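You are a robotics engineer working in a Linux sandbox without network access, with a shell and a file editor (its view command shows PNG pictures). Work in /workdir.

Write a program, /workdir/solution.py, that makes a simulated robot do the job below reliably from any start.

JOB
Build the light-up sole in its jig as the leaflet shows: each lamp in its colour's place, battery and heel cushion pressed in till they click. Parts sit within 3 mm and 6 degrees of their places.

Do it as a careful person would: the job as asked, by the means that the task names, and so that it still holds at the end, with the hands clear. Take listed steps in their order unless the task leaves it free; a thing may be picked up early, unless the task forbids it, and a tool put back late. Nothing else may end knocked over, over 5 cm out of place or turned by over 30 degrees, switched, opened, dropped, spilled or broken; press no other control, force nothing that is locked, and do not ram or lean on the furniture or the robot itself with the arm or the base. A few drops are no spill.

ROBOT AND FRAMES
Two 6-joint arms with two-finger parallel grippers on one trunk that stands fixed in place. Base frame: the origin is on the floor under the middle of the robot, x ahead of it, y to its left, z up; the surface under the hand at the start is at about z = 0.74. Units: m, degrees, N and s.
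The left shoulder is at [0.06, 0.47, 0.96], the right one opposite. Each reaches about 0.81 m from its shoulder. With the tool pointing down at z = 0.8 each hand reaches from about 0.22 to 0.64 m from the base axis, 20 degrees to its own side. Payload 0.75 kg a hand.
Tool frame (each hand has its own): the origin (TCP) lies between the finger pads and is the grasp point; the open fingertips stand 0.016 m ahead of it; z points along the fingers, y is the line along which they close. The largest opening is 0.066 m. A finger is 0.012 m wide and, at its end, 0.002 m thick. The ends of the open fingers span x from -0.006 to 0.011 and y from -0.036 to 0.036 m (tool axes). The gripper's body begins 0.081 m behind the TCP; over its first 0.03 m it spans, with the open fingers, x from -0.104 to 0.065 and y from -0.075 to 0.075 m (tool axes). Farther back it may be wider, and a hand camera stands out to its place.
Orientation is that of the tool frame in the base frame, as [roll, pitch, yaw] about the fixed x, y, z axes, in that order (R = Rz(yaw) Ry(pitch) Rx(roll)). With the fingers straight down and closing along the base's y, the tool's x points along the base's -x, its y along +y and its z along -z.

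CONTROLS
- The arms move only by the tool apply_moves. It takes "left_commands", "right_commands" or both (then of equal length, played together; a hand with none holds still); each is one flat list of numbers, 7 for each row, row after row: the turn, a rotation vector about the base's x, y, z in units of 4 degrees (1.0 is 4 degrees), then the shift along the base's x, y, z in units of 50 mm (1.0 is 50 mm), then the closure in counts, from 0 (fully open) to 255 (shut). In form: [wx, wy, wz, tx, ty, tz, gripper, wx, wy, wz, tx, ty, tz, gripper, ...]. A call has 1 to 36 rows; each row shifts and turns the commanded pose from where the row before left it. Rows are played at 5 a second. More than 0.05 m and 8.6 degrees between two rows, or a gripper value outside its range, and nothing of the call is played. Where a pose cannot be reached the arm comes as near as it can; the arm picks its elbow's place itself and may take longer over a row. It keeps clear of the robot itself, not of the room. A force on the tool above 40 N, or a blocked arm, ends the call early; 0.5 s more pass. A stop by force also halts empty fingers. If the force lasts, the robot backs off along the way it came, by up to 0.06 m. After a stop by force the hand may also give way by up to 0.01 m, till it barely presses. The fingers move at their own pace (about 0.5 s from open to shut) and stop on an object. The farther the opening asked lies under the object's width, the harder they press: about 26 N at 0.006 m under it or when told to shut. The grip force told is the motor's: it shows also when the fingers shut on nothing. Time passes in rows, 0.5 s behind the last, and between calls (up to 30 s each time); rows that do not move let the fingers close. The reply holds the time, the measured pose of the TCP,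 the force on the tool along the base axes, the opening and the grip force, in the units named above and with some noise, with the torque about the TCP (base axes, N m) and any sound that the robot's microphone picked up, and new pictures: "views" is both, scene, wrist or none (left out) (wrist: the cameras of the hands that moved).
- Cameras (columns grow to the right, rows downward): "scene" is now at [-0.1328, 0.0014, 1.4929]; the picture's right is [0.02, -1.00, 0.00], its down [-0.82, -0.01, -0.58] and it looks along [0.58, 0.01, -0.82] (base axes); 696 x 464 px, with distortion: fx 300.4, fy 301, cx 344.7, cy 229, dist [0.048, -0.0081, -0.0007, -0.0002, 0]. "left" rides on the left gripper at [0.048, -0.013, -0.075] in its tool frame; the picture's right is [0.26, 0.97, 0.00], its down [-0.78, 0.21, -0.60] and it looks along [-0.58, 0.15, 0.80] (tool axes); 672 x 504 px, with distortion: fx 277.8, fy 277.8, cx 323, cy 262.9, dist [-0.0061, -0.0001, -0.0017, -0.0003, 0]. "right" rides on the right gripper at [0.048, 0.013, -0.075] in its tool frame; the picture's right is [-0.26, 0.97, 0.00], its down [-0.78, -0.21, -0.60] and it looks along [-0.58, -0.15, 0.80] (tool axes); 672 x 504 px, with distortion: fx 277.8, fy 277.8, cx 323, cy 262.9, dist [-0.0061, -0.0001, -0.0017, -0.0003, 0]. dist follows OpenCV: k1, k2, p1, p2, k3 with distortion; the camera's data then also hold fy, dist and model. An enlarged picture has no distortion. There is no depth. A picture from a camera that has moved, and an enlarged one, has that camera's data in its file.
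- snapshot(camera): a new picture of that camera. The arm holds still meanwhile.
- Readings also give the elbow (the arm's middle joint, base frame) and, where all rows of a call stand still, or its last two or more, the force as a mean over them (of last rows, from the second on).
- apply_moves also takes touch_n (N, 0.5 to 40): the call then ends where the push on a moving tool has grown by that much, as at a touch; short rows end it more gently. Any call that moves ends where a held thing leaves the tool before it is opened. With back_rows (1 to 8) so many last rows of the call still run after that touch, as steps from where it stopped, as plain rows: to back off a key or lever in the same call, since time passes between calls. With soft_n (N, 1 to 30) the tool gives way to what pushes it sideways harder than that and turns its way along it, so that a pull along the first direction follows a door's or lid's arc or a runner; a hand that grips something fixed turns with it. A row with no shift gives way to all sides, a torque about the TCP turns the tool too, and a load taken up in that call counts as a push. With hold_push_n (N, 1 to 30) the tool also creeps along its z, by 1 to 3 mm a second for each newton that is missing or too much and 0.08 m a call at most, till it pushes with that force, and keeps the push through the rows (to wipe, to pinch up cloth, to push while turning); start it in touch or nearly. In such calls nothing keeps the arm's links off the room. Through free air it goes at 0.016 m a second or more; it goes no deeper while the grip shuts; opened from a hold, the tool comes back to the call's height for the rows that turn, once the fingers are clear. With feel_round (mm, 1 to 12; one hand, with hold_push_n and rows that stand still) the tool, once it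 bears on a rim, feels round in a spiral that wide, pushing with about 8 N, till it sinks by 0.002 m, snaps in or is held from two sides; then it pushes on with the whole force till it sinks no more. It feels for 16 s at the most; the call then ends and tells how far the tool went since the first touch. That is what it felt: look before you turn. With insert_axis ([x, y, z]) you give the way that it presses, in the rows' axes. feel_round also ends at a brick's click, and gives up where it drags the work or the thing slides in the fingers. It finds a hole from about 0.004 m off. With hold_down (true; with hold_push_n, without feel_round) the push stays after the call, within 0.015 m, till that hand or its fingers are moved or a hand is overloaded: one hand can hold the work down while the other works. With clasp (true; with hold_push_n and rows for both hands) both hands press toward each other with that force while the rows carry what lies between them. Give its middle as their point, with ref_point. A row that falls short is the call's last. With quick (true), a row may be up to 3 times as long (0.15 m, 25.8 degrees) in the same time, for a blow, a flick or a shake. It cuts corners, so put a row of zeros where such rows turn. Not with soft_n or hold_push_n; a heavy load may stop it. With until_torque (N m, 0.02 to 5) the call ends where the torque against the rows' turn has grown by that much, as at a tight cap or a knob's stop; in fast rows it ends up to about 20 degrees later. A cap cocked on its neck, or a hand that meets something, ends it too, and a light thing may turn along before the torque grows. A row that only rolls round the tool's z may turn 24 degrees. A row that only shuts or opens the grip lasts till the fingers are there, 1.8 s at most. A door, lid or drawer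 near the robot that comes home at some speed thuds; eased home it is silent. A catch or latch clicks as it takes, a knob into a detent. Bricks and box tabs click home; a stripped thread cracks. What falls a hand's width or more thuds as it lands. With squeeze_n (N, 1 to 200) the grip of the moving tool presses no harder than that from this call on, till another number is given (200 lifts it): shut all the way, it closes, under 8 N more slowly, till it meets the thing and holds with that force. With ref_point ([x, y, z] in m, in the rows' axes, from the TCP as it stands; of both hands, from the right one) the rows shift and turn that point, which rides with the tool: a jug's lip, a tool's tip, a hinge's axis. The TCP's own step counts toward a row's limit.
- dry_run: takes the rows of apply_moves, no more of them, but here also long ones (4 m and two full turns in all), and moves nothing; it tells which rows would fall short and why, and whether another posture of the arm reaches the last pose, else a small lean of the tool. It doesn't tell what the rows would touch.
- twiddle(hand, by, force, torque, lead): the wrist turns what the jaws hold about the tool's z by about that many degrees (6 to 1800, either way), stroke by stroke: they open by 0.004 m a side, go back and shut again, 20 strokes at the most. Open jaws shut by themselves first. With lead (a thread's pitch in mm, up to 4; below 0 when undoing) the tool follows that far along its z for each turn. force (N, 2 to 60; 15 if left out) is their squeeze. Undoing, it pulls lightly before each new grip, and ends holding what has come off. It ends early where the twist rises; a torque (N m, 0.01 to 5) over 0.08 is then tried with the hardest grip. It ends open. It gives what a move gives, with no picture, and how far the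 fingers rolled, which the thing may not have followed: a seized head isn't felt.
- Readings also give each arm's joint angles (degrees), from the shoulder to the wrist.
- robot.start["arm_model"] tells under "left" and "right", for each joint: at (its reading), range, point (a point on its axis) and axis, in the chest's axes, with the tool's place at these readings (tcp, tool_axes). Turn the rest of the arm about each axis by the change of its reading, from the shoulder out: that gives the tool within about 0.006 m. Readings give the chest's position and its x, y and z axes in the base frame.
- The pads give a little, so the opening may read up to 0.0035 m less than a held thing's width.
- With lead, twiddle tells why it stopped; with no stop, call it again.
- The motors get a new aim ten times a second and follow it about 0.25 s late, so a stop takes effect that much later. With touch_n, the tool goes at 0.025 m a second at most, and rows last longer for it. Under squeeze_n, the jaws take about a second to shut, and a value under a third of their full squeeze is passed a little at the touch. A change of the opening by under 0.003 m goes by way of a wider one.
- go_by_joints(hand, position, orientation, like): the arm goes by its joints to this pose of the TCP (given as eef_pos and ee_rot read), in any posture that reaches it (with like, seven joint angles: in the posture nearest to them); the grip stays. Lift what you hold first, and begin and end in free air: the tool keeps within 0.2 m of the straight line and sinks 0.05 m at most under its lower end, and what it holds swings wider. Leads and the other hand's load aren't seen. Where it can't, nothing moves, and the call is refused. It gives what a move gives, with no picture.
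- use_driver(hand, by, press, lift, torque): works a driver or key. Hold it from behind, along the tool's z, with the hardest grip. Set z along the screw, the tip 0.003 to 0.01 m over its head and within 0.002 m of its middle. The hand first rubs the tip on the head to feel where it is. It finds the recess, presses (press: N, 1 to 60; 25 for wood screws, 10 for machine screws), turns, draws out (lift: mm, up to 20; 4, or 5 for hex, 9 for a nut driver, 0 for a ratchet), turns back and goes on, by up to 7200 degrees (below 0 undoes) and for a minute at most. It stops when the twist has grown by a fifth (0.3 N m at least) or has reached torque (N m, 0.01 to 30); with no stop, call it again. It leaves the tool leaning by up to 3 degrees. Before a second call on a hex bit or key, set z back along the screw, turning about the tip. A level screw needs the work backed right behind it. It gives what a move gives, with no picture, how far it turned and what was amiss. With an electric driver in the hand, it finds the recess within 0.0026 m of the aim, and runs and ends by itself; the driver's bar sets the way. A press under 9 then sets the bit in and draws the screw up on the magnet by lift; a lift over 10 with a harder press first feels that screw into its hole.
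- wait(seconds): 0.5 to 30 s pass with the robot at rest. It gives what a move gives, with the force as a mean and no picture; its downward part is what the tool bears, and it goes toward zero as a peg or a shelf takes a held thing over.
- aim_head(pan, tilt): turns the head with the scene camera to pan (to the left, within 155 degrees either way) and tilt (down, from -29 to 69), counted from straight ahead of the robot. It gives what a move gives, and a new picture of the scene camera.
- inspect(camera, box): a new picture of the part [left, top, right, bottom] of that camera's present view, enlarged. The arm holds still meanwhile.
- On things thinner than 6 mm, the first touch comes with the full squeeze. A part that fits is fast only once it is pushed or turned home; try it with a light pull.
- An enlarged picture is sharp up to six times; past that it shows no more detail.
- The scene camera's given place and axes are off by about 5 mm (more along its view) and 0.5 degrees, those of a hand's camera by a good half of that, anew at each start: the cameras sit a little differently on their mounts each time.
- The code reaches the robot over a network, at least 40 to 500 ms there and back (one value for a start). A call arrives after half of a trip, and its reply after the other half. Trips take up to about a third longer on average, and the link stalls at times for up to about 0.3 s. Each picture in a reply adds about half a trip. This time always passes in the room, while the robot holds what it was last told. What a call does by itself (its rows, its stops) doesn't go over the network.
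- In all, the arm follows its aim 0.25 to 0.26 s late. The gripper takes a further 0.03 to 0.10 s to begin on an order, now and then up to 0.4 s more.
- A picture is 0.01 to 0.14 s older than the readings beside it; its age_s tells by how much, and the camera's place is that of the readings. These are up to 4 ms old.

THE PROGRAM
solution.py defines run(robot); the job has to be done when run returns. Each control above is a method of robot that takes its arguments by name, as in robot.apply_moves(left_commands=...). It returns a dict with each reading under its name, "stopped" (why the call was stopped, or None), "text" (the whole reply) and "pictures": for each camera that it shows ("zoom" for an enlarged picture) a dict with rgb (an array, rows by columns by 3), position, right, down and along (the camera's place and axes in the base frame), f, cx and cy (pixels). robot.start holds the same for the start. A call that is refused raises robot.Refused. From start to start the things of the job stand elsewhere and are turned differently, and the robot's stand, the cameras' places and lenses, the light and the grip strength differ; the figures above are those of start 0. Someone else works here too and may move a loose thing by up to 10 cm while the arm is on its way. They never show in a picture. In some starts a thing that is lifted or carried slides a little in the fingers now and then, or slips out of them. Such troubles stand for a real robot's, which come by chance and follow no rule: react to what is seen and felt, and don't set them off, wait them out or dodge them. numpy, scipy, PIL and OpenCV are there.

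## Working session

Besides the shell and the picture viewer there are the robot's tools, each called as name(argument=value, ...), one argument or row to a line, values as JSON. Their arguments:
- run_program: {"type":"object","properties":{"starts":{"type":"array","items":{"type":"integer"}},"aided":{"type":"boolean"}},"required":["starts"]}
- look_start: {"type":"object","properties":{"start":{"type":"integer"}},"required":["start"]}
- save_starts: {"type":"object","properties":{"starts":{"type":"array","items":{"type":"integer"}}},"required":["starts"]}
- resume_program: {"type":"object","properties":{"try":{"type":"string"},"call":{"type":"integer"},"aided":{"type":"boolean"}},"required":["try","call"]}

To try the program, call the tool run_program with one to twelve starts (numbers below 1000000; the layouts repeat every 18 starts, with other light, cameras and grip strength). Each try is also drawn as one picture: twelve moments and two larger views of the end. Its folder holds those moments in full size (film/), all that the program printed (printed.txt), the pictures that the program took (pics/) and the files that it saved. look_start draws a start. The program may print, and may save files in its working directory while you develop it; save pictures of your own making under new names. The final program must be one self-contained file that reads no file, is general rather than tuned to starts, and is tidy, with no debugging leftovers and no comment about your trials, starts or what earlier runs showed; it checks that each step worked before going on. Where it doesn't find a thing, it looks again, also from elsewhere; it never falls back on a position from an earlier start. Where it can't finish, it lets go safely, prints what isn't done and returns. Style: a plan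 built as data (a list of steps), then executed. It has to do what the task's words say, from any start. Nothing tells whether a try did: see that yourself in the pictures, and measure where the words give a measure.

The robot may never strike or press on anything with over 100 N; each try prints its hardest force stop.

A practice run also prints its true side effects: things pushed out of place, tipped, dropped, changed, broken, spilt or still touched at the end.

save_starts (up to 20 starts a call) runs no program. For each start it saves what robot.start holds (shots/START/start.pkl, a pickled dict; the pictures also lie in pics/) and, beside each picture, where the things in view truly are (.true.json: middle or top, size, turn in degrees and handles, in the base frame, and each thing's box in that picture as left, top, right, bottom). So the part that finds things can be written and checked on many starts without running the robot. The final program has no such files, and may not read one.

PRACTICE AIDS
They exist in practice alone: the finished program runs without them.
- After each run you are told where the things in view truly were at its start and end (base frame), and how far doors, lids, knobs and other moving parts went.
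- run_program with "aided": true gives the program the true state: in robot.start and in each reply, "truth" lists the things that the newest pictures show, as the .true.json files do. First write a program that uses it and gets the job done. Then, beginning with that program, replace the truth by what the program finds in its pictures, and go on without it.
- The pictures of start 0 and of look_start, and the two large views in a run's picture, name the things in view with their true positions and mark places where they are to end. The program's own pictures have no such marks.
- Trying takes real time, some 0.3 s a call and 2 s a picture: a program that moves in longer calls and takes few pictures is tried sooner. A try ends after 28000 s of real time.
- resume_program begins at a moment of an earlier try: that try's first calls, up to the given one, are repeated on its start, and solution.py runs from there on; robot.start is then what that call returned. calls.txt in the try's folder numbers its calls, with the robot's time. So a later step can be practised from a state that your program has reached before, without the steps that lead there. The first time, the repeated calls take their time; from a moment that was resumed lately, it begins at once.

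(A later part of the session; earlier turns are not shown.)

View /tmp/a.png

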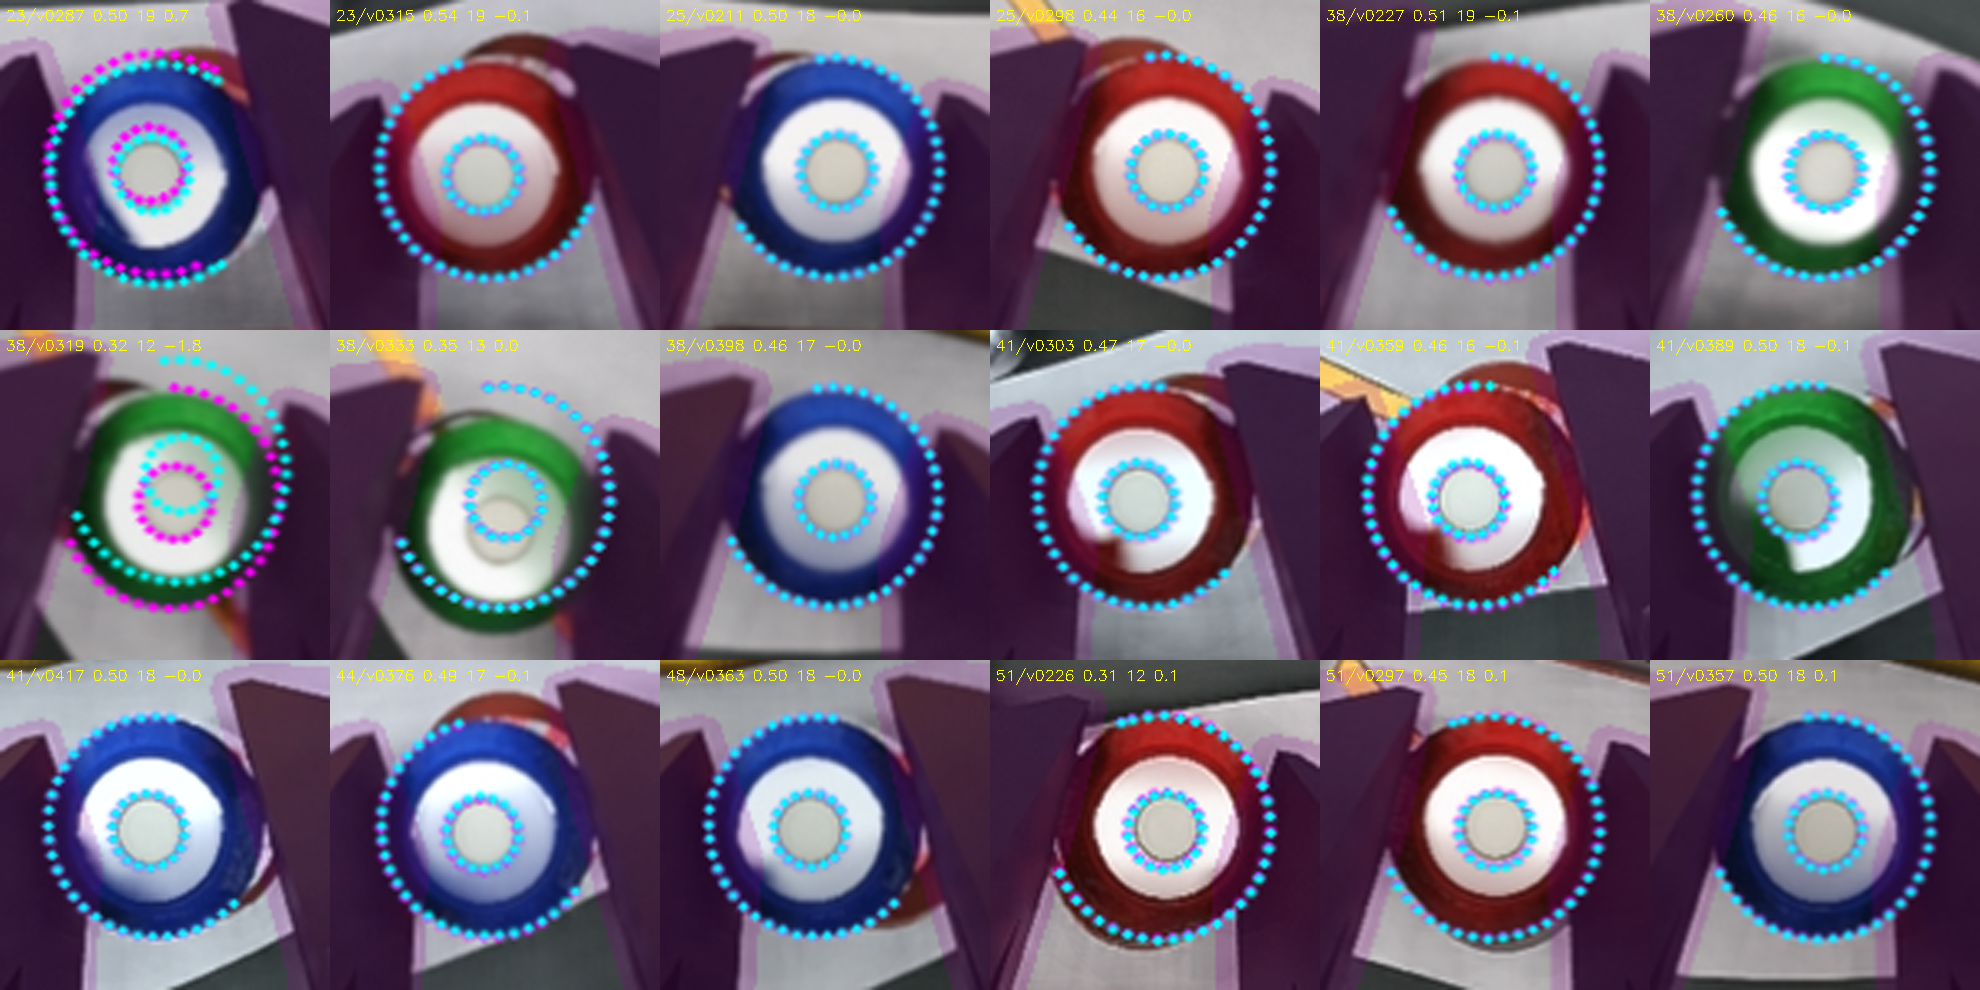

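```bash
cd /workdir; ls; ls src dev; wc -l src/*.py; cat src/10_geometry.py src/20_things.py
```

```text
dev
pics
runs
shots
solution.py
src
start0
dev:
ba_sole.py
build.py
cal.pkl
cal_pnp.py
e1.py
e2.py
e3.py
e4.py
e5.py
e6.py
ed.py
explib.py
hook.py
lib.py
mont.py
sole_m.npy
summ.py
t1.py
t10.py
t11.py
t12.py
t13.py
t14.py
t15.py
t16.py
t17.py
t18.py
t19.py
t2.py
t20.py
t21.py
t22.py
t23.py
t24.py
t25.py
t3.py
t4.py
t5.py
t6.py
t7.py
t8.py
t9.py
v.py
vis0.py
x1.py
x2.py
x3.py
x4.py
x5.py
x6.py
x7.py

src:
10_geometry.py
20_things.py
30_arm.py
40_vision.py
50_bench.py
60_planner.py
70_job.py
  128 src/10_geometry.py
  113 src/20_things.py
  331 src/30_arm.py
  330 src/40_vision.py
  163 src/50_bench.py
  180 src/60_planner.py
  363 src/70_job.py
 1608 total
"""Builds the light-up sole in its jig.

The scene camera finds the jig and the loose parts. Each arm first learns its own joint errors by
looking at the outsole. Every step of PLAN then picks a part, measures it in the fingers against the
outsole, sets it in and checks by camera that it sits. Lengths are in mm, angles in degrees, and a
pose is a 4 x 4 matrix.
"""
import contextlib
import copy
import itertools
import math
from collections import Counter, namedtuple
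from dataclasses import dataclass

import cv2
import numpy as np
from numpy.linalg import inv, norm
from scipy.interpolate import CubicSpline
from scipy.ndimage import gaussian_filter1d
from scipy.optimize import least_squares
from scipy.spatial.transform import Rotation


class Setback(Exception):
    """An attempt went wrong; looking again and trying anew may mend it."""


# ---------------------------------------------------------------------------------------- geometry

def turn(axis, degrees):
    i, j = {'x': (1, 2), 'y': (2, 0), 'z': (0, 1)}[axis]
    pose = np.eye(4)
    pose[i, i] = pose[j, j] = math.cos(math.radians(degrees))
    pose[j, i] = math.sin(math.radians(degrees))
    pose[i, j] = -pose[j, i]
    return pose


def shift(x=0.0, y=0.0, z=0.0):
    pose = np.eye(4)
    pose[:3, 3] = x, y, z
    return pose


def nudge(change):
    """The pose made of a shift (first three numbers) and a rotation vector (last three)."""
    pose = shift(*change[:3])
    pose[:3, :3] = cv2.Rodrigues(np.radians(np.asarray(change[3:], float)))[0]
    return pose


def gap(start, end):
    """The shift and the rotation vector that lead from one pose to another, in the outer axes."""
    twist = Rotation.from_matrix(end[:3, :3] @ start[:3, :3].T).as_rotvec(degrees=True)
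    return np.r_[end[:3, 3] - start[:3, 3], twist]


def put(pose, points):
    return np.asarray(points, float) @ pose[:3, :3].T + pose[:3, 3]


def yaw_of(pose):
    return math.degrees(math.atan2(pose[1, 0], pose[0, 0]))


def lean_of(pose):
    return math.degrees(math.acos(np.clip(pose[2, 2], -1, 1)))


def level(pose, z):
    """The pose set upright at the given height."""
    return shift(pose[0, 3], pose[1, 3], z) @ turn('z', yaw_of(pose))


def wrap(degrees, period=360):
    return (degrees + period / 2) % period - period / 2


def crossing(first, second):
    """The point of the second line that is nearest to the first; each is given by two points."""
    ways = np.column_stack([first[1] - first[0], second[0] - second[1]])
    return second[0] - ways[:, 1] * np.linalg.lstsq(ways, second[0] - first[0], rcond=None)[0][1]


def at_height(outline, z):
    return np.c_[outline, np.full(len(outline), float(z))]


def circle(diameter, corners=32):
    angles = np.linspace(0, 2 * np.pi, corners, endpoint=False)
    return diameter / 2 * np.c_[np.cos(angles), np.sin(angles)]


def oblong(length, width, radius):
    """A rectangle whose corners are rounded off in three facets, anticlockwise."""
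    angles = np.radians([90 * corner + 30 * facet for corner in range(4) for facet in range(4)])
    sides = np.repeat([(1, 1), (-1, 1), (-1, -1), (1, -1)], 4, axis=0)
    return sides * (length / 2 - radius, width / 2 - radius) + radius * np.c_[np.cos(angles), np.sin(angles)]


def smooth(knots, count=128):
    curve = CubicSpline(np.arange(len(knots) + 1), knots + knots[:1], bc_type='periodic')
    return curve(np.linspace(0, len(knots), count, endpoint=False))


def inset(outline, by):
    ahead = np.roll(outline, -1, axis=0) - np.roll(outline, 1, axis=0)
    return outline + by * ahead[:, ::-1] * (-1, 1) / norm(ahead, axis=1, keepdims=True)


def block(xs, ys, zs):
    return np.array(list(itertools.product(xs, ys, zs)), float)


def trace(corners, spacing, closed=True):
    """Evenly spaced points along a line of corners, and the line's direction at each."""
    corners = np.vstack([corners, corners[:1]]) if closed else np.asarray(corners, float)
    legs = np.diff(corners, axis=0)
    lengths = np.maximum(norm(legs, axis=1), 1e-9)
    ends = np.cumsum(lengths)
    way = np.arange(spacing / 2, ends[-1], spacing)
    leg = np.searchsorted(ends, way)
    directions = legs[leg] / lengths[leg, None]
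    return corners[leg + 1] - directions * (ends[leg] - way)[:, None], directions


def join(edges):
    return tuple(np.vstack(column) for column in zip(*edges))


# ------------------------------------------------------------------------- the things, and the plan

TABLE_Z = 740.0
SOLE_Z = 762.0  # the outsole's top face, which also carries the sole's axes: x to the toe, z up

OUTSOLE = smooth([
    (106.5, 0), (106.8, 8.8), (103.8, 17.9), (96.5, 26.9), (83.9, 35.2), (65.1, 41.4), (40.6, 43.0),
    (15.9, 39.5), (-3.7, 35.3), (-20.3, 33.6), (-38.4, 33.7), (-60.1, 34.0), (-82.3, 31.6), (-96.7, 25.0),
    (-103.3, 16.6), (-106.3, 8.2), (-107.0, 0), (-106.1, -8.2), (-102.9, -16.5), (-96.1, -24.8),
    (-81.7, -31.4), (-60.3, -34.1), (-39.7, -35.0), (-21.8, -36.7), (-3.7, -39.4), (17.3, -42.3),
    (40.5, -42.8), (61.6, -39.2), (78.5, -33.0), (90.9, -25.4), (99.1, -17.1), (104.0, -8.6)])
HEEL_HOLE = (-71.06, 0.42)
JIG_PINS = [(-110, -18.5), (-110, 20), (-9.5, -44.5), (-9.5, 42), (101.5, -24), (102, 31)]
ROUND = 10  # a round part is planned for in turns of this size

# Where the jaws may take a part: the place, the way the fingers lean, the width, how far down the
# fingers reach, and how much less fit this grip is for setting the part in.
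Grip = namedtuple('Grip', 'x y heading width depth risk', defaults=[0])


class Kind:
    """A sort of part: an upright prism with a bevelled top edge, its origin in the middle of its foot.

    repeat is a turn after which it looks the same.
    """

    def __init__(self, name, tint, outline, height, bevel, repeat, grips):
        self.name, self.tint, self.outline, self.height = name, tint, outline, height
        self.repeat, self.grips = repeat, grips
        self.top = at_height(inset(outline, bevel), height)
        self.corners = np.vstack([at_height(outline, 0), at_height(outline, height - bevel), self.top])
        self.radius = norm(outline, axis=1).max()

    def alike(self, pose):
        return [pose @ turn('z', yaw) for yaw in range(0, 360, self.repeat)]

    def above(self, height):
        """The corners of what shows of the part when it is sunk in up to this height."""
        return np.maximum(self.corners, (-math.inf, -math.inf, height))


def box_kind(name, tint, length, width, height, radius, bevel, depth, more_grips=()):
    grips = [Grip(0, 0, heading, across, reach, risk) for heading, across in ((0, width), (90, length))
             for reach, risk in ((depth, across > 52), (min(depth - 1, 5.5), 4))]
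    for skew in (-18, 0, 18):  # makeshifts, by the near end, for fetching it from afar
        grips += [Grip(radius + 4 - length / 2, 0, skew, width + abs(skew) / 7, 5.5, math.inf),
                  Grip(0, min(radius + 4 - width / 2, 0), 90 + skew, length + abs(skew) / 7, 5.5, math.inf)]
    return Kind(name, tint, oblong(length, width, radius), height, bevel, 180, [*grips, *more_grips])


def round_kind(name, tint, diameter, height, bevel, depths):
    grips = [Grip(0, 0, 0, diameter, depth, 3 * rank) for rank, depth in enumerate(depths)]
    return Kind(name, tint, circle(diameter), height, bevel, ROUND, grips)


def ring_grip(bearing, side):
    """A grip with one finger in the midsole's heel hole: good for sliding it, not for lifting it."""
    x, y, _ = put(shift(*HEEL_HOLE) @ turn('z', bearing), (19.5, 2.5 * side, 0))
    return Grip(x, y, bearing + 90 * side, 21, 8)


MODULE = box_kind('flasher module', 'green', 42, 34, 10, radius=5, bevel=0.6, depth=5.5)
STIFFENER = box_kind('stiffener', 'grey', 58, 15, 14, radius=3, bevel=0.6, depth=8)
PAD = box_kind('forefoot pad', 'yellow', 48, 30, 14, radius=12, bevel=1, depth=8, more_grips=[
    Grip(0, 0, 75, 48, 8, 1), Grip(0, 0, 105, 48, 8, 1), Grip(0, 0, 45, 44.4, 8, 6), Grip(0, 0, 135, 44.4, 8, 6)])
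BATTERY = box_kind('battery', 'grey', 24, 16, 11, radius=2, bevel=0.6, depth=6)
CUSHION = round_kind('heel cushion', 'red', 30.2, 10, bevel=2, depths=(6, 5))
LAMPS = RED, GREEN, BLUE = [round_kind(f'{tint} lamp', tint, 14, 15, bevel=2.5, depths=(9.5, 7, 5.5))
                            for tint in ('red', 'green', 'blue')]
MIDSOLE = Kind('midsole', 'grey', inset(OUTSOLE, 4.9), 17, 0, 360, [
    Grip(x, 0, heading + skew, 58.5, 12, risk) for heading in (0, 180)
    for x, skew, risk in ((-48, 0, 0), (-58, 0, 0.2), (-68, 0, 1), (-70, -9, 3), (-70, 9, 3))])
RING_GRIPS = [ring_grip(bearing, side) for bearing in range(90, 271, 30) for side in (-1, 1)]

Part = namedtuple('Part', 'kind pose')


@dataclass(frozen=True, eq=False)
class Step:
    kind: Kind
    seat: tuple  # where the part's foot belongs, in the sole's axes
    rim: float = 0  # the height at which it begins to go in
    mouth: np.ndarray = None  # the outline of its pocket in the outsole
    base: Kind = None  # the part that it clicks into

    @property
    def depth(self):
        return self.rim - self.seat[2]

    @property
    def catches(self):
        """How many parts have clicked in once this step is done."""
        return sum(step.base is not None for step in PLAN[:PLAN.index(self) + 1])


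LAMP_MOUTH = circle(14.5)
PLAN = [
    Step(MODULE, (*HEEL_HOLE, -6), mouth=oblong(42.7, 34.7, 5.4)),
    Step(STIFFENER, (-11.16, -0.55, -6), mouth=oblong(58.7, 15.8, 3.4)),
    Step(PAD, (57.78, 1.46, -6), mouth=oblong(48.8, 30.8, 12.4)),
    Step(BATTERY, (*HEEL_HOLE, -1.8), rim=4, base=MODULE),
    Step(BLUE, (-32.13, 22.61, -6), mouth=LAMP_MOUTH),
    Step(RED, (11.83, 27.38, -6), mouth=LAMP_MOUTH),
    Step(GREEN, (55.81, 31.67, -6), mouth=LAMP_MOUTH),
    Step(RED, (-32.16, -24.61, -6), mouth=LAMP_MOUTH),
    Step(GREEN, (11.81, -30.68, -6), mouth=LAMP_MOUTH),
    Step(BLUE, (55.78, -29.41, -6), mouth=LAMP_MOUTH),
    Step(MIDSOLE, (-0.5, 0, 0), rim=9),
    Step(CUSHION, (-71.56, 0.42, 12.5), rim=17, base=MIDSOLE),
]
KINDS = list(dict.fromkeys(step.kind for step in PLAN))
```

```bash
cd /workdir; cat src/30_arm.py
```

```text
# ---------------------------------------------------------------------------------------- the arms

UPPER_ARM, FOREARM, HAND, ELBOW_SET = 305.95, 299.86, 199.76, 11.236
JOINT_LOW = np.array([-173, -98, 16, -171, 10, -174])
JOINT_HIGH = np.array([173, 69.5, 168, 171, 122, 174])
FULL_OPENING = 66.0
TIP = np.array([3.5, 0, 16])  # the middle of the fingertips, in the tool's axes
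TIP_HALF = 4.8
CARRY_Z = 792.0
STIFFNESS = np.radians([170, 120, 220, 16, 70, 15]) * 1000  # N mm a degree
# How far the joints come to rest from their aims: after turning down, after turning up, in a slow descent.
LAG = np.array([[0.19, 2.7, 0.65, 0.1, 0.2, 0.1], [-0.08, 0.4, 0.15, -0.1, -0.05, -0.1]])
REST = np.array([0.05, 0.5, 0.38, 0, 0.07, 0])
ERROR_SPREAD = np.repeat([4, 8, 3, 0.3], [6, 3, 3, 3])


def reserve(joints):
    """How far the joints stay from the ends of their ranges."""
    return np.minimum(joints - JOINT_LOW, JOINT_HIGH - joints).min()


def tool_pointing(heading, tilt):
    """The tool with level jaws, its fingers leaning towards the heading and its camera on top."""
    return turn('z', heading) @ turn('y', -tilt) @ turn('x', 180)


def finger_section(opening, side, back):
    """The corners of a finger at some way back from its tip."""
    xs = TIP[0] - TIP_HALF - 0.36 * back, TIP[0] + TIP_HALF + 0.28 * back
    ys = side * (opening / 2 + 0.1 * back), side * (opening / 2 + 2.2 + 0.44 * back)
    return block(xs, ys, [TIP[2] - back])


def finger_edges(opening):
    """The outline of the fingertips, as the hand's camera sees it."""
    lines = np.array([[(11.8, 11, -2), (8.6, 3.7, 14.5)], [(7.3, 0, 16), (-0.2, 0, 16)], [(-1.8, 0.15, 14.5), (-8.4, 2, -4)]])
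    return join(trace(((line + (0, opening / 2, 0)) * (1, side, 1))[::side], 1.0, closed=False)
                for side in (-1, 1) for line in lines)


def finger_bodies(opening):
    """Convex bodies that hold all that the hand's camera sees of the fingers."""
    bodies = []
    for side in (-1, 1):
        bodies.append(np.vstack([finger_section(opening, side, back) for back in (0, 55)]))
        bodies.append(block((-26, 24), side * (opening / 2 + np.array([6, 60])), (-36, -56)))
    return bodies


GRIPPER_BODY = np.vstack([
    block(np.linspace(-28, 28, 5), np.linspace(-75, 75, 16), [-78]),
    block((40, 64), (-25, 0, 25), (-70, -100)),
    block((-50, -65, -80, -95), (-25, 0, 25), [-90]),
    block([-106], (-25, 0, 25), (-108, -140))])


def gripper_points(opening):
    backs = (0, 2, 4, 7, 10, 14, 18, 24, 32, 42, 54, 68)
    rings = [finger_section(opening, side, back) for side in (-1, 1) for back in backs]
    return np.vstack(rings + [(ring[:2] + ring[2:]) / 2 for ring in rings] + [GRIPPER_BODY])


class Link:
    """The robot, with its newest readings."""

    def __init__(self, robot):
        self.robot, self.readings = robot, robot.start
        self.catches = 0  # how many have been heard to take, and not to let go again

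    def call(self, control, **arguments):
        try:
            reply = getattr(self.robot, control)(**arguments)
        except self.robot.Refused as refusal:
            raise Setback(f'{control} was refused: {refusal}') from refusal
        if 'left_eef_pos' in reply:
            self.readings = reply
        heard = str(reply.get('heard'))
        self.catches += heard.count('snap') + heard.count('click') - heard.count('pop')
        return reply


class Arm:
    """One arm: its kinematics, corrected by what its camera has seen, and moves that allow for friction."""

    def __init__(self, link, side):
        self.link, self.side = link, side
        self.sign = -1 if side == 'left' else 1
        self.shoulder = np.array([60, -470 * self.sign, 960.0])
        self.errors = np.zeros(15)  # of the six joints, of the shoulder's place, of the camera's mount
        self.sightings = []  # (joint readings, the camera's true pose)
        start = link.readings
        self.mount = inv(self.read_pose()) @ camera_pose(start['pictures'][side])
        view, edges = View(start['pictures'][side], self.mount), finger_edges(self.opening)
        fit = fit_edges(view, 1 - np.clip(view.rgb[..., 2] / 160, 0, 1), lambda pose: edges, np.eye(4),
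                        (3, 3, 3, 0.1, 0.1, 0.1), 8)
        self.tip_seen = put(inv(self.mount) @ fit.pose, TIP) if fit.share > 0.75 else None
        self.read = None, None  # the newest readings, and the joint angles worked out from them
        self.aim = self.joints.copy()
        self.closure = 0.0
        self.in_step = False  # whether self.aim is just what the robot holds as its aim

    # ---- readings

    def reading(self, name):
        return np.array(self.link.readings[f'{self.side}_{name}'], float)

    @property
    def opening(self):
        return 1000 * float(self.reading('opening'))

    def read_pose(self):
        pose = shift(*1000 * self.reading('eef_pos'))
        pose[:3, :3] = Rotation.from_euler('xyz', self.reading('ee_rot'), degrees=True).as_matrix()
        return pose

    @property
    def joints(self):
        """The joint angles, made finer with the help of the tool's pose."""
        if self.read[0] is not self.link.readings:
            joints = np.delete(self.reading('joint angles'), 2)
            weights = np.repeat([1 / 0.1, 1 / 0.04], 3)
            system = np.vstack([self.jacobian(joints) * weights[:, None], np.eye(6) / 0.03])
            misfit = np.r_[gap(self.chain(joints), self.read_pose()) * weights, np.zeros(6)]
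            self.read = self.link.readings, joints + np.linalg.lstsq(system, misfit, rcond=None)[0]
        return self.read[1]

    # ---- kinematics

    def chain(self, joints):
        waist, shoulder, elbow, roll, pitch, spin = joints
        return (shift(*self.shoulder) @ turn('z', self.sign * waist) @ turn('y', shoulder + ELBOW_SET)
                @ shift(z=UPPER_ARM) @ turn('y', elbow - ELBOW_SET) @ shift(z=FOREARM)
                @ turn('z', self.sign * roll) @ turn('y', pitch) @ shift(z=HAND) @ turn('z', self.sign * spin))

    def jacobian(self, joints):
        here = self.chain(joints)
        return np.array([gap(here, self.chain(joints + step)) for step in np.eye(6) / 100]).T * 100

    def tool(self, joints=None, errors=None):
        """Where the tool truly is at these joint readings."""
        errors = self.errors if errors is None else errors
        return shift(*errors[6:9]) @ self.chain((self.joints if joints is None else joints) + errors[:6])

    def camera(self, joints=None, errors=None):
        errors = self.errors if errors is None else errors
        return self.tool(joints, errors) @ self.mount @ nudge(errors[9:])

    def solve(self, pose):
        """The joint readings at which the tool truly has this pose, whatever the joints' ranges."""
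        x, y, z = pose[:3, 3] - HAND * pose[:3, 2] - self.shoulder - self.errors[6:9]
        reach = min(max(math.hypot(x, y, z), 50), UPPER_ARM + FOREARM - 0.01)
        bend = math.degrees(math.acos((reach ** 2 - UPPER_ARM ** 2 - FOREARM ** 2) / (2 * UPPER_ARM * FOREARM)))
        rise = math.acos((reach ** 2 + UPPER_ARM ** 2 - FOREARM ** 2) / (2 * UPPER_ARM * reach))
        upper, waist = math.degrees(math.atan2(math.hypot(x, y), z) - rise), math.degrees(math.atan2(y, x))
        wrist = (turn('z', waist) @ turn('y', upper + bend)).T @ pose
        roll, spin = np.degrees([math.atan2(wrist[1, 2], wrist[0, 2]), math.atan2(wrist[2, 1], -wrist[2, 0])])
        return wrap(np.array([self.sign * waist, upper - ELBOW_SET, bend + ELBOW_SET,
                              self.sign * roll, lean_of(wrist), self.sign * spin]) - self.errors[:6])

    def nearest(self, pose, near):
        """The joint readings, within half a turn of those given, that lean the least from a pose."""
        joints = near + wrap(self.solve(pose) - near)
        if reserve(joints) >= 0:
            return joints
        return least_squares(lambda trial: gap(self.tool(trial), pose) * np.repeat([5, 1], 3),
                             np.clip(joints, JOINT_LOW, JOINT_HIGH), bounds=(JOINT_LOW, JOINT_HIGH), max_nfev=15).x

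    def above(self, pose, height):
        return self.nearest(shift(z=height) @ pose, self.solve(pose))

    def calibrate(self):
        """Fits the arm's errors to all sightings of the outsole."""
        def misfit(errors):
            rows = [gap(self.camera(joints, errors), seen) / np.repeat([0.4, 0.15], 3)
                    for joints, seen in self.sightings]
            if self.tip_seen is not None:
                rows.append((put(self.mount @ nudge(errors[9:]), self.tip_seen) - TIP) / 0.2)
            return np.concatenate(rows + [errors / ERROR_SPREAD])

        fit = least_squares(misfit, self.errors, loss='soft_l1', f_scale=2)
        self.errors = fit.x
        return fit.fun[:6 * len(self.sightings)].reshape(-1, 6)

    # ---- moves

    def send(self, aims):
        """Plays joint aims as rows, split up where they lie too far apart."""
        rows, start = [], self.aim
        for aim in aims:
            change = gap(self.chain(start), self.chain(aim))
            pieces = int(max(norm(change[:3]) / 46, norm(change[3:]) / 8)) + 1
            rows += [start + (aim - start) * (k + 1) / pieces for k in range(pieces)]
            start = aim
        for first in range(0, len(rows), 36):
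            batch, commands = [self.aim] + rows[first:first + 36], []
            for before, aim in zip(batch, batch[1:]):
                change = gap(self.chain(before), self.chain(aim))
                commands += [*change[3:] / 4, *change[:3] / 50, self.closure]
            reply = self.link.call('apply_moves', **{f'{self.side}_commands': list(map(float, commands))})
            self.aim = batch[-1]
            if reply['stopped']:
                self.aim, self.in_step = self.joints.copy(), False
                raise Setback(f'the {self.side} arm was {reply["stopped"]}')

    def follow(self, path):
        """Takes the joints along a path, leading each by its lag, and leaves them free of strain."""
        here, lag, aims = self.joints, LAG.mean(axis=0), []
        ways = np.zeros(6, int)
        for joints in path:
            moving = np.abs(joints - here) > 0.004
            ways = np.where(moving, np.sign(joints - here), ways).astype(int)
            lag = np.where(ways == 0, lag, LAG[(ways > 0).astype(int), range(6)])
            aims.append(joints - lag)
            here = joints
        self.send(aims + [aims[-1]] * 2 + [here - LAG.mean(axis=0)])

    def glide(self, pose, pace=20.0):
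        """Moves the tool in a straight line, by at most pace a row."""
        start, goal = self.tool(), self.nearest(pose, self.joints)
        change = gap(start, self.tool(goal))
        rows = int(max(norm(change[:3]) / pace, norm(change[3:]) / 6)) + 1
        path = []
        for share in np.arange(1, rows) / rows:
            between = self.joints + share * (goal - self.joints)
            astray = start[:3, 3] + share * change[:3] - self.tool(between)[:3, 3]
            between[:3] += np.linalg.solve(self.jacobian(between + self.errors[:6])[:3, :3], astray)
            path.append(between)
        self.follow(path + [goal])

    def steer(self, poses, pushes=0.0):
        """A slow descent through these poses, the fingertips pressing down with so many newtons."""
        aims, waist = [], self.joints[0]
        for pose, push in zip(poses, np.broadcast_to(pushes, len(poses))):
            joints = self.nearest(pose, self.joints)
            if norm(gap(self.tool(joints), pose)) > 4.5:
                raise Setback(f'the {self.side} arm cannot reach that far')
            tip = put(self.tool(joints), TIP)
            levers = np.array([tip[2] - put(self.tool(joints + step), TIP)[2] for step in np.degrees(np.eye(6)) / 1e4]) * 1e4
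            aims.append(joints - REST + push * levers / STIFFNESS)
            aims[-1][0] += np.clip(3 * (joints[0] - waist), -0.12, 0.12)
        self.send(aims)

    def swing(self, start, goal, points):
        """A path by the joints, raised wherever one of the tool's points would dip too low."""
        steps = int((np.abs(goal - start) / (3.5, 3.5, 3.5, 6, 6, 7.5)).max()) + 1
        floor = min(CARRY_Z, *(put(self.tool(joints), points)[:, 2].min() for joints in (start, goal)))
        path = []
        for share in np.arange(1, steps) / steps:
            joints = start + share * (goal - start)
            for _ in range(3):
                lowest = min(put(self.tool(joints), points), key=lambda point: point[2])
                joints[1] -= math.degrees(max(floor - lowest[2], 0) / norm((lowest - self.shoulder)[:2]))
            path.append(joints)
        return path + [goal]

    def travel(self, goal, terrain, load=np.zeros((0, 3))):
        """Goes to these joint angles over the things on the table; load is what the jaws hold."""
        points = np.vstack([gripper_points(self.opening), load])
        drawn_in = [np.array([joints[0], 5, 100, 0, 65, joints[5]]) for joints in (self.joints, goal)]
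        for stops in ([self.joints, goal], [self.joints, *drawn_in, goal]):
            path = [joints for leg in zip(stops, stops[1:]) for joints in self.swing(*leg, points)]
            if all(terrain.clearance(put(self.tool(joints), points), 'roomy') > 0 for joints in path[1:-2]):
                break
        self.follow(path)

    def set_jaws(self, opening):
        self.closure = float(np.clip(255 * (1 - opening / FULL_OPENING), 0, 255))
        self.send([self.aim] * 3)

    def get_in_step(self):
        """Tells the robot an aim outright, so that rows count from a known pose. Needs free air."""
        aim = self.joints - LAG.mean(axis=0)
        pose = self.chain(aim)
        self.link.call('go_by_joints', hand=self.side, position=list(pose[:3, 3] / 1000),
                       orientation=list(Rotation.from_matrix(pose[:3, :3]).as_euler('xyz', degrees=True)),
                       like=list(np.insert(aim, 2, 0)))
        self.aim, self.in_step = aim, True

    # ---- the hand's camera

    def look(self, at=None):
        """A picture from the hand, enlarged on the given points if there are any."""
        picture = self.link.robot.start['pictures'][self.side]
        if at is None:
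            picture = self.link.call('snapshot', camera=self.side)['pictures'][self.side]
        else:
            box = View(picture, self.camera()).box_round(at)
            picture = self.link.call('inspect', camera=self.side, box=box)['pictures']['zoom']
        return View(picture, self.camera()).without(put(self.tool(), body) for body in finger_bodies(self.opening))


class Descent:
    """Lowers something that rides with the tool towards a pose, and learns from each step how to aim."""

    MOST_TRIM = np.array([10, 10, 4, 0, 0, 4])

    def __init__(self, arm, rider, goal):
        self.arm, self.rider, self.goal = arm, rider, goal
        self.trim = np.zeros(6)
        lever = goal[:3, 3] - arm.shoulder
        self.arc = -lever[:2] * lever[2] / (lever[:2] @ lever[:2])  # how the shoulder's give carries it sideways

    def miss(self):
        return gap(self.goal, self.arm.tool() @ self.rider)

    def tool_at(self, offset):
        pose = turn('z', self.trim[5]) @ self.goal
        pose[:3, 3] = self.goal[:3, 3] + self.trim[:3] + offset
        return pose @ inv(self.rider)

    def rise(self, height, pace=20.0):
        self.arm.glide(self.tool_at((0, 0, height)), pace)

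    def sink(self, height, pace=2.0):
        """Goes down through free air to this height over the goal."""
        start = self.miss()[2]
        heights = np.linspace(start, height, int(abs(start - height) / pace) + 2)[1:]
        self.arm.steer([self.tool_at((0, 0, z)) for z in heights])
        miss = self.miss()
        astray = np.r_[miss[:2] - self.arc * (miss[2] - height), (miss[2] - height) / 2, 0, 0, miss[5]]
        self.trim = np.clip(self.trim - 0.5 * astray, -self.MOST_TRIM, self.MOST_TRIM)
        note('    sink', height, miss, self.arm.joints - self.arm.aim)
        return miss

    def bear(self, offsets, pushes):
        """Goes through these offsets from the goal while pressing down lightly."""
        self.arm.steer([self.tool_at(offset) for offset in offsets], pushes)
        note('    bear', np.max(pushes), self.miss(), self.arm.reading('force'))
        return self.miss()
```

```bash
cd /workdir; cat src/40_vision.py
```

```text
# ------------------------------------------------------------------------------------------ seeing

def camera_pose(picture):
    pose = shift(*1000 * np.array(picture['position']))
    axes = np.array([picture[axis] for axis in ('right', 'down', 'along')]).T
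    pose[:3, :3] = Rotation.from_matrix(axes).as_matrix()
    return pose


def sample(image, pixels, outside=None):
    border = dict(borderMode=cv2.BORDER_REPLICATE) if outside is None else dict(borderValue=outside)
    return cv2.remap(image, np.asarray(pixels, np.float32), None, cv2.INTER_LINEAR, **border)


def fill(image, outline, value=1):
    cv2.fillPoly(image, [np.round(np.asarray(outline) * 16).astype(np.int32)], value, shift=4)


def hull(points):
    return cv2.convexHull(np.asarray(points, np.float32))[:, 0]


class View:
    """A picture, with the pose of its camera and a note of what is hidden in it."""

    def __init__(self, picture, pose):
        self.picture, self.pose = picture, pose
        self.rgb = np.asarray(picture['rgb'], np.float32)
        self.focal = np.array([picture['f'], picture.get('fy', picture['f'])])
        self.centre = np.array([picture['cx'], picture['cy']])
        self.bend = picture.get('dist', np.zeros(5))
        self.size = np.array(self.rgb.shape[1::-1])
        self.clear = np.ones(self.rgb.shape[:2], np.float32)
        self.tints = {}

    def pixels(self, points):
        local = put(inv(self.pose), points)
        x, y = np.moveaxis(np.clip(local[..., :2] / np.maximum(local[..., 2:], 1), -4, 4), -1, 0)
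        k1, k2, p1, p2, _ = self.bend
        square = np.minimum(x * x + y * y, 3)
        swell = 1 + square * (k1 + square * k2)
        bent = np.stack([x * swell + 2 * p1 * x * y + p2 * (square + 2 * x * x),
                         y * swell + 2 * p2 * x * y + p1 * (square + 2 * y * y)], axis=-1)
        return self.centre + self.focal * bent

    def cast(self, points, z):
        """Where points appear on the level plane at this height."""
        eye = self.pose[:3, 3]
        rays = np.asarray(points) - eye
        return (eye + rays * (z - eye[2]) / np.minimum(rays[..., 2:], -1))[..., :2]

    def grain(self, point):
        """The size of a pixel at a point."""
        return put(inv(self.pose), point)[2] / self.focal[0]

    def box_round(self, points):
        pixels = self.pixels(points)
        low, high = pixels.min(axis=0), pixels.max(axis=0)
        size = self.size * np.clip(((high - low) / self.size).max(), 1 / 6, 0.99)
        corner = np.clip((low + high - size) / 2, 0, self.size - size)
        return [int(value) for value in (*corner, *corner + size)]

    def without(self, bodies, margin=1.2):
        """The same view, with all that these convex bodies cover marked as hidden."""
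        view = copy.copy(self)
        view.clear = self.clear.copy()
        for body in bodies:
            outline = hull(self.pixels(body))
            fill(view.clear, outline, 0)
            width = int(np.clip(2 * margin / self.grain(body[0]), 1, 60))
            cv2.polylines(view.clear, [np.round(outline).astype(np.int32)], True, 0, width)
        return view

    def sees(self, points):
        return sample(self.clear, self.pixels(points)[None], outside=0)[0] > 0.99

    def tint(self, name):
        """How much each pixel looks like the named colour, from 0 to 1."""
        if not self.tints:
            red, green, blue = np.moveaxis(cv2.GaussianBlur(self.rgb, (0, 0), 0.7), -1, 0)
            low, high = np.minimum(np.minimum(red, green), blue), np.maximum(np.maximum(red, green), blue)
            value = high + 8
            blueness, strength = (blue - np.maximum(red, green)) / value, (high - low) / value
            bluish = (blueness > 0.07) & (blueness < 0.42) & (green > red) & (high > 60)
            usual = [np.median(image[bluish]) if bluish.mean() > 0.08 else default  # those of the table
                     for image, default in ((blueness, 0.25), (strength, 0.42), (high, 130))]
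            self.tints = {name: np.clip(image, 0, 1) for name, image in {
                'red': (red - np.maximum(green, blue)) / value / 0.4 - 0.3,
                'green': (green - np.maximum(red, blue)) / value / 0.22 - 0.2,
                'blue': (blueness - usual[0]) / 0.24 - 0.15,
                'yellow': (np.minimum(red, green) - blue) / value / 0.4 - 0.25,
                'grey': 1.8 - 2.2 * strength / usual[1],
                'table': np.float32(bluish & (blueness > 0.55 * usual[0])),
                'white': low / np.percentile(low, 99.5)}.items()}
            self.tints['light'] = high / usual[2]
            self.tints['dark'] = np.minimum(self.tints['grey'], np.clip(2.6 - 3.2 * self.tints['white'], 0, 1))
        return self.tints[name]


class Chart:
    """A level patch of ground, seen from straight above."""

    def __init__(self, low, high, z, step=1.0):
        self.low, self.z, self.step = np.array(low, float), z, step
        self.shape = tuple(np.ceil((np.array(high) - self.low) / step).astype(int)[::-1])

    def cells(self, points):
        return (np.asarray(points)[..., :2] - self.low) / self.step

    def points(self, cells):
        return self.low + self.step * np.asarray(cells)

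    def of(self, view, *images):
        pixels = np.zeros((*self.shape, 2), np.float32)
        for rows in np.array_split(np.arange(self.shape[0]), 12):
            ground = self.points(np.dstack(np.meshgrid(np.arange(self.shape[1]), rows)))
            pixels[rows] = view.pixels(np.insert(ground, 2, self.z, axis=2))
        return [sample(image.astype(np.float32), pixels, outside=0) for image in images]

    def drawing(self, *outlines):
        image = np.zeros(self.shape, np.uint8)
        for outline in outlines:
            fill(image, self.cells(outline))
        return image


def edge_offsets(channel, pixels, normals, reach):
    """How far along each normal the channel drops from inside to outside, and by how much."""
    steps = np.arange(-reach - 3, reach + 3.01, 0.5)
    lines = pixels[:, None] + steps[:, None] * normals[:, None]
    sideways = normals[:, None, ::-1] * (1, -1)
    profiles = sum(sample(channel, lines + k * sideways) for k in (-1, 0, 1)) / 3
    drop = -5 * gaussian_filter1d(profiles, 2, axis=1, order=1, mode='nearest')
    rows = np.arange(len(drop))
    peak = 5 + (drop * np.exp(-0.5 * (steps / reach) ** 2))[:, 5:-5].argmax(axis=1)
    peak += drop[rows[:, None], peak[:, None] + np.arange(-3, 4)].argmax(axis=1) - 3
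    before, at, after = (drop[rows, peak + k] for k in (-1, 0, 1))
    return steps[peak] + 0.25 * np.clip((before - after) / np.minimum(before - 2 * at + after, -1e-9), -2, 2), at


Fit = namedtuple('Fit', 'pose share count')  # the share of the edge points in view that agree, and their number


def fit_edges(view, channel, edges, guess, spread, reach, pivot=np.eye(4)):
    """Moves a pose until its model edges lie on the picture's edges.

    edges(pose) gives points and directions in the model's axes, with the channel high on their left.
    spread tells how far the guess may be off in each of the six freedoms of a pivot that is fixed to
    the model; reach, how far in the picture.
    """
    def moved(by):
        return guess @ pivot @ nudge(by[:6]) @ inv(pivot)

    change, grain = np.zeros(7), view.grain(guess[:3, 3])  # the seventh: how far blur swells the edges
    prior = 1 / np.r_[spread, 0.15] ** 2
    agree, inside = np.zeros(0, bool), 0
    for width in np.geomspace(max(reach / grain, 3), 2.5, 6):
        pose = moved(change)
        points, directions = edges(pose)
        shown = view.sees(put(pose, points))
        points, directions, inside = points[shown], directions[shown], shown.sum()
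        if inside < 6:
            return Fit(pose, 0, 0)
        pixels = view.pixels(put(pose, points))
        ahead = view.pixels(put(pose, points + 0.01 * directions)) - pixels
        normals = ahead[:, ::-1] * (-1, 1) / np.maximum(norm(ahead, axis=1, keepdims=True), 1e-12)
        offsets, drops = edge_offsets(channel, pixels, normals, round(width * 2) / 2)
        offsets, strong = offsets - change[6] / grain, drops > 0.08
        slopes = [((view.pixels(put(moved(change[:6] + step), points)) - pixels) * normals).sum(axis=1) * 100
                  for step in np.eye(6) / 100]
        slopes = np.column_stack(slopes + [np.full(inside, 1 / grain)])
        noise, move = max(0.2 / grain, 0.4), np.zeros(7)
        for tolerance in np.geomspace(width, max(width / 6, noise / 2), 6):
            weights = strong / (1 + ((offsets - slopes @ move) / tolerance) ** 2) ** 2 / noise ** 2
            move = np.linalg.solve(slopes.T @ (slopes * weights[:, None]) + np.diag(prior),
                                   slopes.T @ (weights * offsets) - prior * change)
        change = change + move
        agree = strong & (np.abs(offsets - slopes @ move) < max(0.4 / grain, 0.8))
    return Fit(moved(change), agree.sum() / inside, agree.sum())


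def outline_edges(outline, z, hole=False, spacing=1.5):
    points, directions = trace(at_height(outline, z), spacing)
    return points, -directions if hole else directions


def silhouette(view, pose, corners, hole=False, spacing=1.0):
    """The edges that outline a convex body in this view."""
    pixels = view.pixels(put(pose, corners)).astype(np.float32)
    return trace(corners[cv2.convexHull(pixels, clockwise=not hole, returnPoints=False)[:, 0]], spacing)


def sole_edges(view, pose, done):
    """The edges of the outsole's white face: its outline, its pockets, and the parts that are in them."""
    edges = [outline_edges(OUTSOLE, 0)]
    for step in PLAN:
        if step.mouth is not None:
            corners = at_height(step.mouth + step.seat[:2], 0)
            if step in done:
                corners = np.vstack([corners, step.kind.above(step.depth) + step.seat])
            edges.append(silhouette(view, pose, corners, hole=True, spacing=1.5))
    return join(edges)


def match_sole(view, around, reach, yaws, scales=(1,)):
    """The outsole's rough pose, from its white face and three pockets."""
    chart = Chart(around[:2, 3] - reach - 125, around[:2, 3] + reach + 125, SOLE_Z, step=2.0)
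    white, = chart.of(view, view.tint('white'))
    stencil, best = Chart((-125, -125), (125, 125), 0, step=2.0), (-1, around)
    for yaw, scale in itertools.product(yaws, scales):
        spin = turn('z', yaw_of(around) + yaw)
        outlines = [OUTSOLE] + [step.mouth + step.seat[:2] for step in PLAN[:3]]
        face, *pockets = (scale * put(spin, at_height(outline, 0)) for outline in outlines)
        pattern = (stencil.drawing(face) - stencil.drawing(*pockets)).astype(np.float32)
        near = cv2.dilate(stencil.drawing(face), np.ones((13, 13), np.uint8))
        pattern = (pattern - pattern[near > 0].mean()) * near
        _, score, _, corner = cv2.minMaxLoc(cv2.matchTemplate(white, pattern / norm(pattern), cv2.TM_CCORR))
        if score > best[0]:
            eye = view.pose[:3, 3]
            middle = np.r_[chart.points(corner) + 125, SOLE_Z]
            best = score, shift(*eye + (middle - eye) / scale) @ spin
    return best[1]


def fit_sole(view, guess, spread, reach, done=()):
    return fit_edges(view, view.tint('white'), lambda pose: sole_edges(view, pose, done), guess, spread, reach)


def part_edges(view, kind, pose, sunk):
    """The edges by which a part is measured: its outline as this view has it, or that of its top."""
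    if kind is MIDSOLE:
        return join([outline_edges(kind.outline, kind.height),
                     outline_edges(circle(30.8) + HEEL_HOLE, kind.height, hole=True)])
    if kind is BATTERY:
        return outline_edges(inset(kind.outline, 0.2), kind.height, spacing=1.0)
    points, directions = silhouette(view, pose, kind.above(sunk))
    if kind not in LAMPS:
        return points, directions
    dome = points[:, 2] > 12  # a lamp's side mirrors what is round it
    return join([(points[dome], directions[dome]), outline_edges(circle(4.6), kind.height, hole=True, spacing=0.8)])


def fit_part(view, kind, guess, spread, reach, sunk=0, pivot=np.eye(4)):
    channel = view.tint({MIDSOLE: 'white', BATTERY: 'white', STIFFENER: 'dark'}.get(kind, kind.tint))
    if kind in LAMPS:
        channel = channel * np.minimum(view.tint('light'), 1) ** 2  # their colour bleeds into the dark jig
    spread = (*spread[:5], 0.01 if kind.repeat == ROUND else spread[5])
    return fit_edges(view, channel, lambda pose: part_edges(view, kind, pose, sunk), guess, spread, reach, pivot)


def shadow(view, chart, kind, pose):
    """The area that a part covers in a chart."""
    if kind is MIDSOLE:
        image = chart.drawing(*(view.cast(put(pose, at_height(kind.outline, z)), chart.z) for z in (0, 8, kind.height)))
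        return image - chart.drawing(view.cast(put(pose, at_height(circle(22) + HEEL_HOLE, 12)), chart.z)) * image
    corners = kind.top if kind is BATTERY else kind.corners
    return chart.drawing(hull(view.cast(put(pose, corners), chart.z)))


def explain(view, chart, blob, kinds):
    """The part on the table that best accounts for a blob, and how well (from 0 to 1)."""
    middle = np.argwhere(blob).mean(axis=0)[::-1]
    best = 0, None
    for kind in kinds:
        for yaw in range(0, kind.repeat, 10 if kind.repeat == ROUND else 6):
            pose = shift(*chart.points(middle), TABLE_Z) @ turn('z', yaw)
            cover = shadow(view, chart, kind, pose)
            if not 0.4 < cover.sum() / blob.sum() < 2.5:
                break
            pose = shift(*(middle - np.argwhere(cover).mean(axis=0)[::-1]) * chart.step) @ pose
            cover = shadow(view, chart, kind, pose)
            score = (cover & blob).sum() / (cover | blob).sum()
            if score > best[0]:
                best = score, Part(kind, pose)
    return best


def find_parts(view, chart, jig, sole):
    """The loose parts that lie whole within a chart of this view."""
    tints = list(dict.fromkeys(kind.tint for kind in KINDS))
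    clear, *images = chart.of(view, view.clear, *map(view.tint, tints))
    unseen = cv2.dilate(np.pad(clear[1:-1, 1:-1] < 0.99, 1, constant_values=True).astype(np.uint8), np.ones((3, 3)))
    parts = []
    for tint, image in zip(tints, images):
        taken = chart.drawing(*(hull(view.cast(body, chart.z)) for body in (jig if tint == 'grey' else sole)))
        taken = cv2.dilate(taken, np.ones((int(5 / chart.step) | 1,) * 2))
        mask = ((image > 0.5) & (taken == 0)).astype(np.uint8)
        width = int((5 if tint == 'grey' else 2) / chart.step) | 1
        mask = cv2.morphologyEx(mask, cv2.MORPH_OPEN, cv2.getStructuringElement(cv2.MORPH_ELLIPSE, (width, width)))
        for border in cv2.findContours(mask, cv2.RETR_EXTERNAL, cv2.CHAIN_APPROX_NONE)[0]:
            area = cv2.contourArea(border) * chart.step ** 2
            if not 60 < area < 22000 or unseen[border[:, 0, 1], border[:, 0, 0]].mean() > 0.25:
                continue
            outline = chart.points(border[:, 0])
            room = 15 + 0.3 * math.sqrt(area)
            patch = Chart(outline.min(axis=0) - room, outline.max(axis=0) + room, chart.z, chart.step)
            blob = patch.drawing(outline if area > 6000 else hull(outline))
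            if area > 6000:
                blob &= patch.of(view, view.tint('light'))[0] > 0.45
            score, part = explain(view, patch, blob, [kind for kind in KINDS if kind.tint == tint])
            if score > 0.55:
                fit = fit_part(view, part.kind, part.pose, (3, 3, 0.01, 0.01, 0.01, 8), 2.5)
                parts.append((score, Part(part.kind, level(fit.pose, TABLE_Z)) if fit.share > 0.6 else part))
    return parts


def find_newcomer(view, earlier, kind, middle):
    """The pose of a part that lies near the jig now and did not in an earlier view, or None."""
    reach = np.array([85, 165]) + 2 * kind.radius
    chart = Chart(middle[:2] - reach, middle[:2] + reach, SOLE_Z)
    now, before = (np.dstack(chart.of(seen, *cv2.split(cv2.GaussianBlur(seen.rgb, (0, 0), 1)))) for seen in (view, earlier))
    before *= np.median(now, axis=(0, 1)) / np.median(before, axis=(0, 1))
    changed = np.clip(np.abs(now - before).max(axis=2) / (0.2 * before.max(axis=2) + 12) - 0.4, 0, 1)
    colour = 1 - view.tint('table') if kind.tint == 'grey' else np.minimum(2 * view.tint(kind.tint), 1)
    changed = cv2.morphologyEx(changed * chart.of(view, view.clear * colour)[0], cv2.MORPH_OPEN, np.ones((3, 3)))
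    room = kind.radius + kind.height + 8
    stencil, best = Chart(middle[:2] - room, middle[:2] + room, SOLE_Z), (0.35, None)
    for yaw in range(0, kind.repeat, 10 if kind.repeat == ROUND else 4):
        pose = shift(*middle[:2], SOLE_Z) @ turn('z', yaw)
        layers = [view.cast(put(pose, at_height(kind.outline, z)), SOLE_Z) for z in np.linspace(0, kind.height, 5)]
        cover = stencil.drawing(*layers)
        inner, outer = cover - cv2.erode(cover, np.ones((11, 11))), cv2.dilate(cover, np.ones((11, 11))) - cover
        pattern = (inner / inner.sum() - outer / outer.sum()).astype(np.float32)
        _, score, _, corner = cv2.minMaxLoc(cv2.matchTemplate(changed, pattern, cv2.TM_CCORR))
        if score > best[0]:
            best = score, shift(*chart.points(corner) - stencil.low) @ pose
    note('newcomer', kind.name, best[0])
    return best[1]
```

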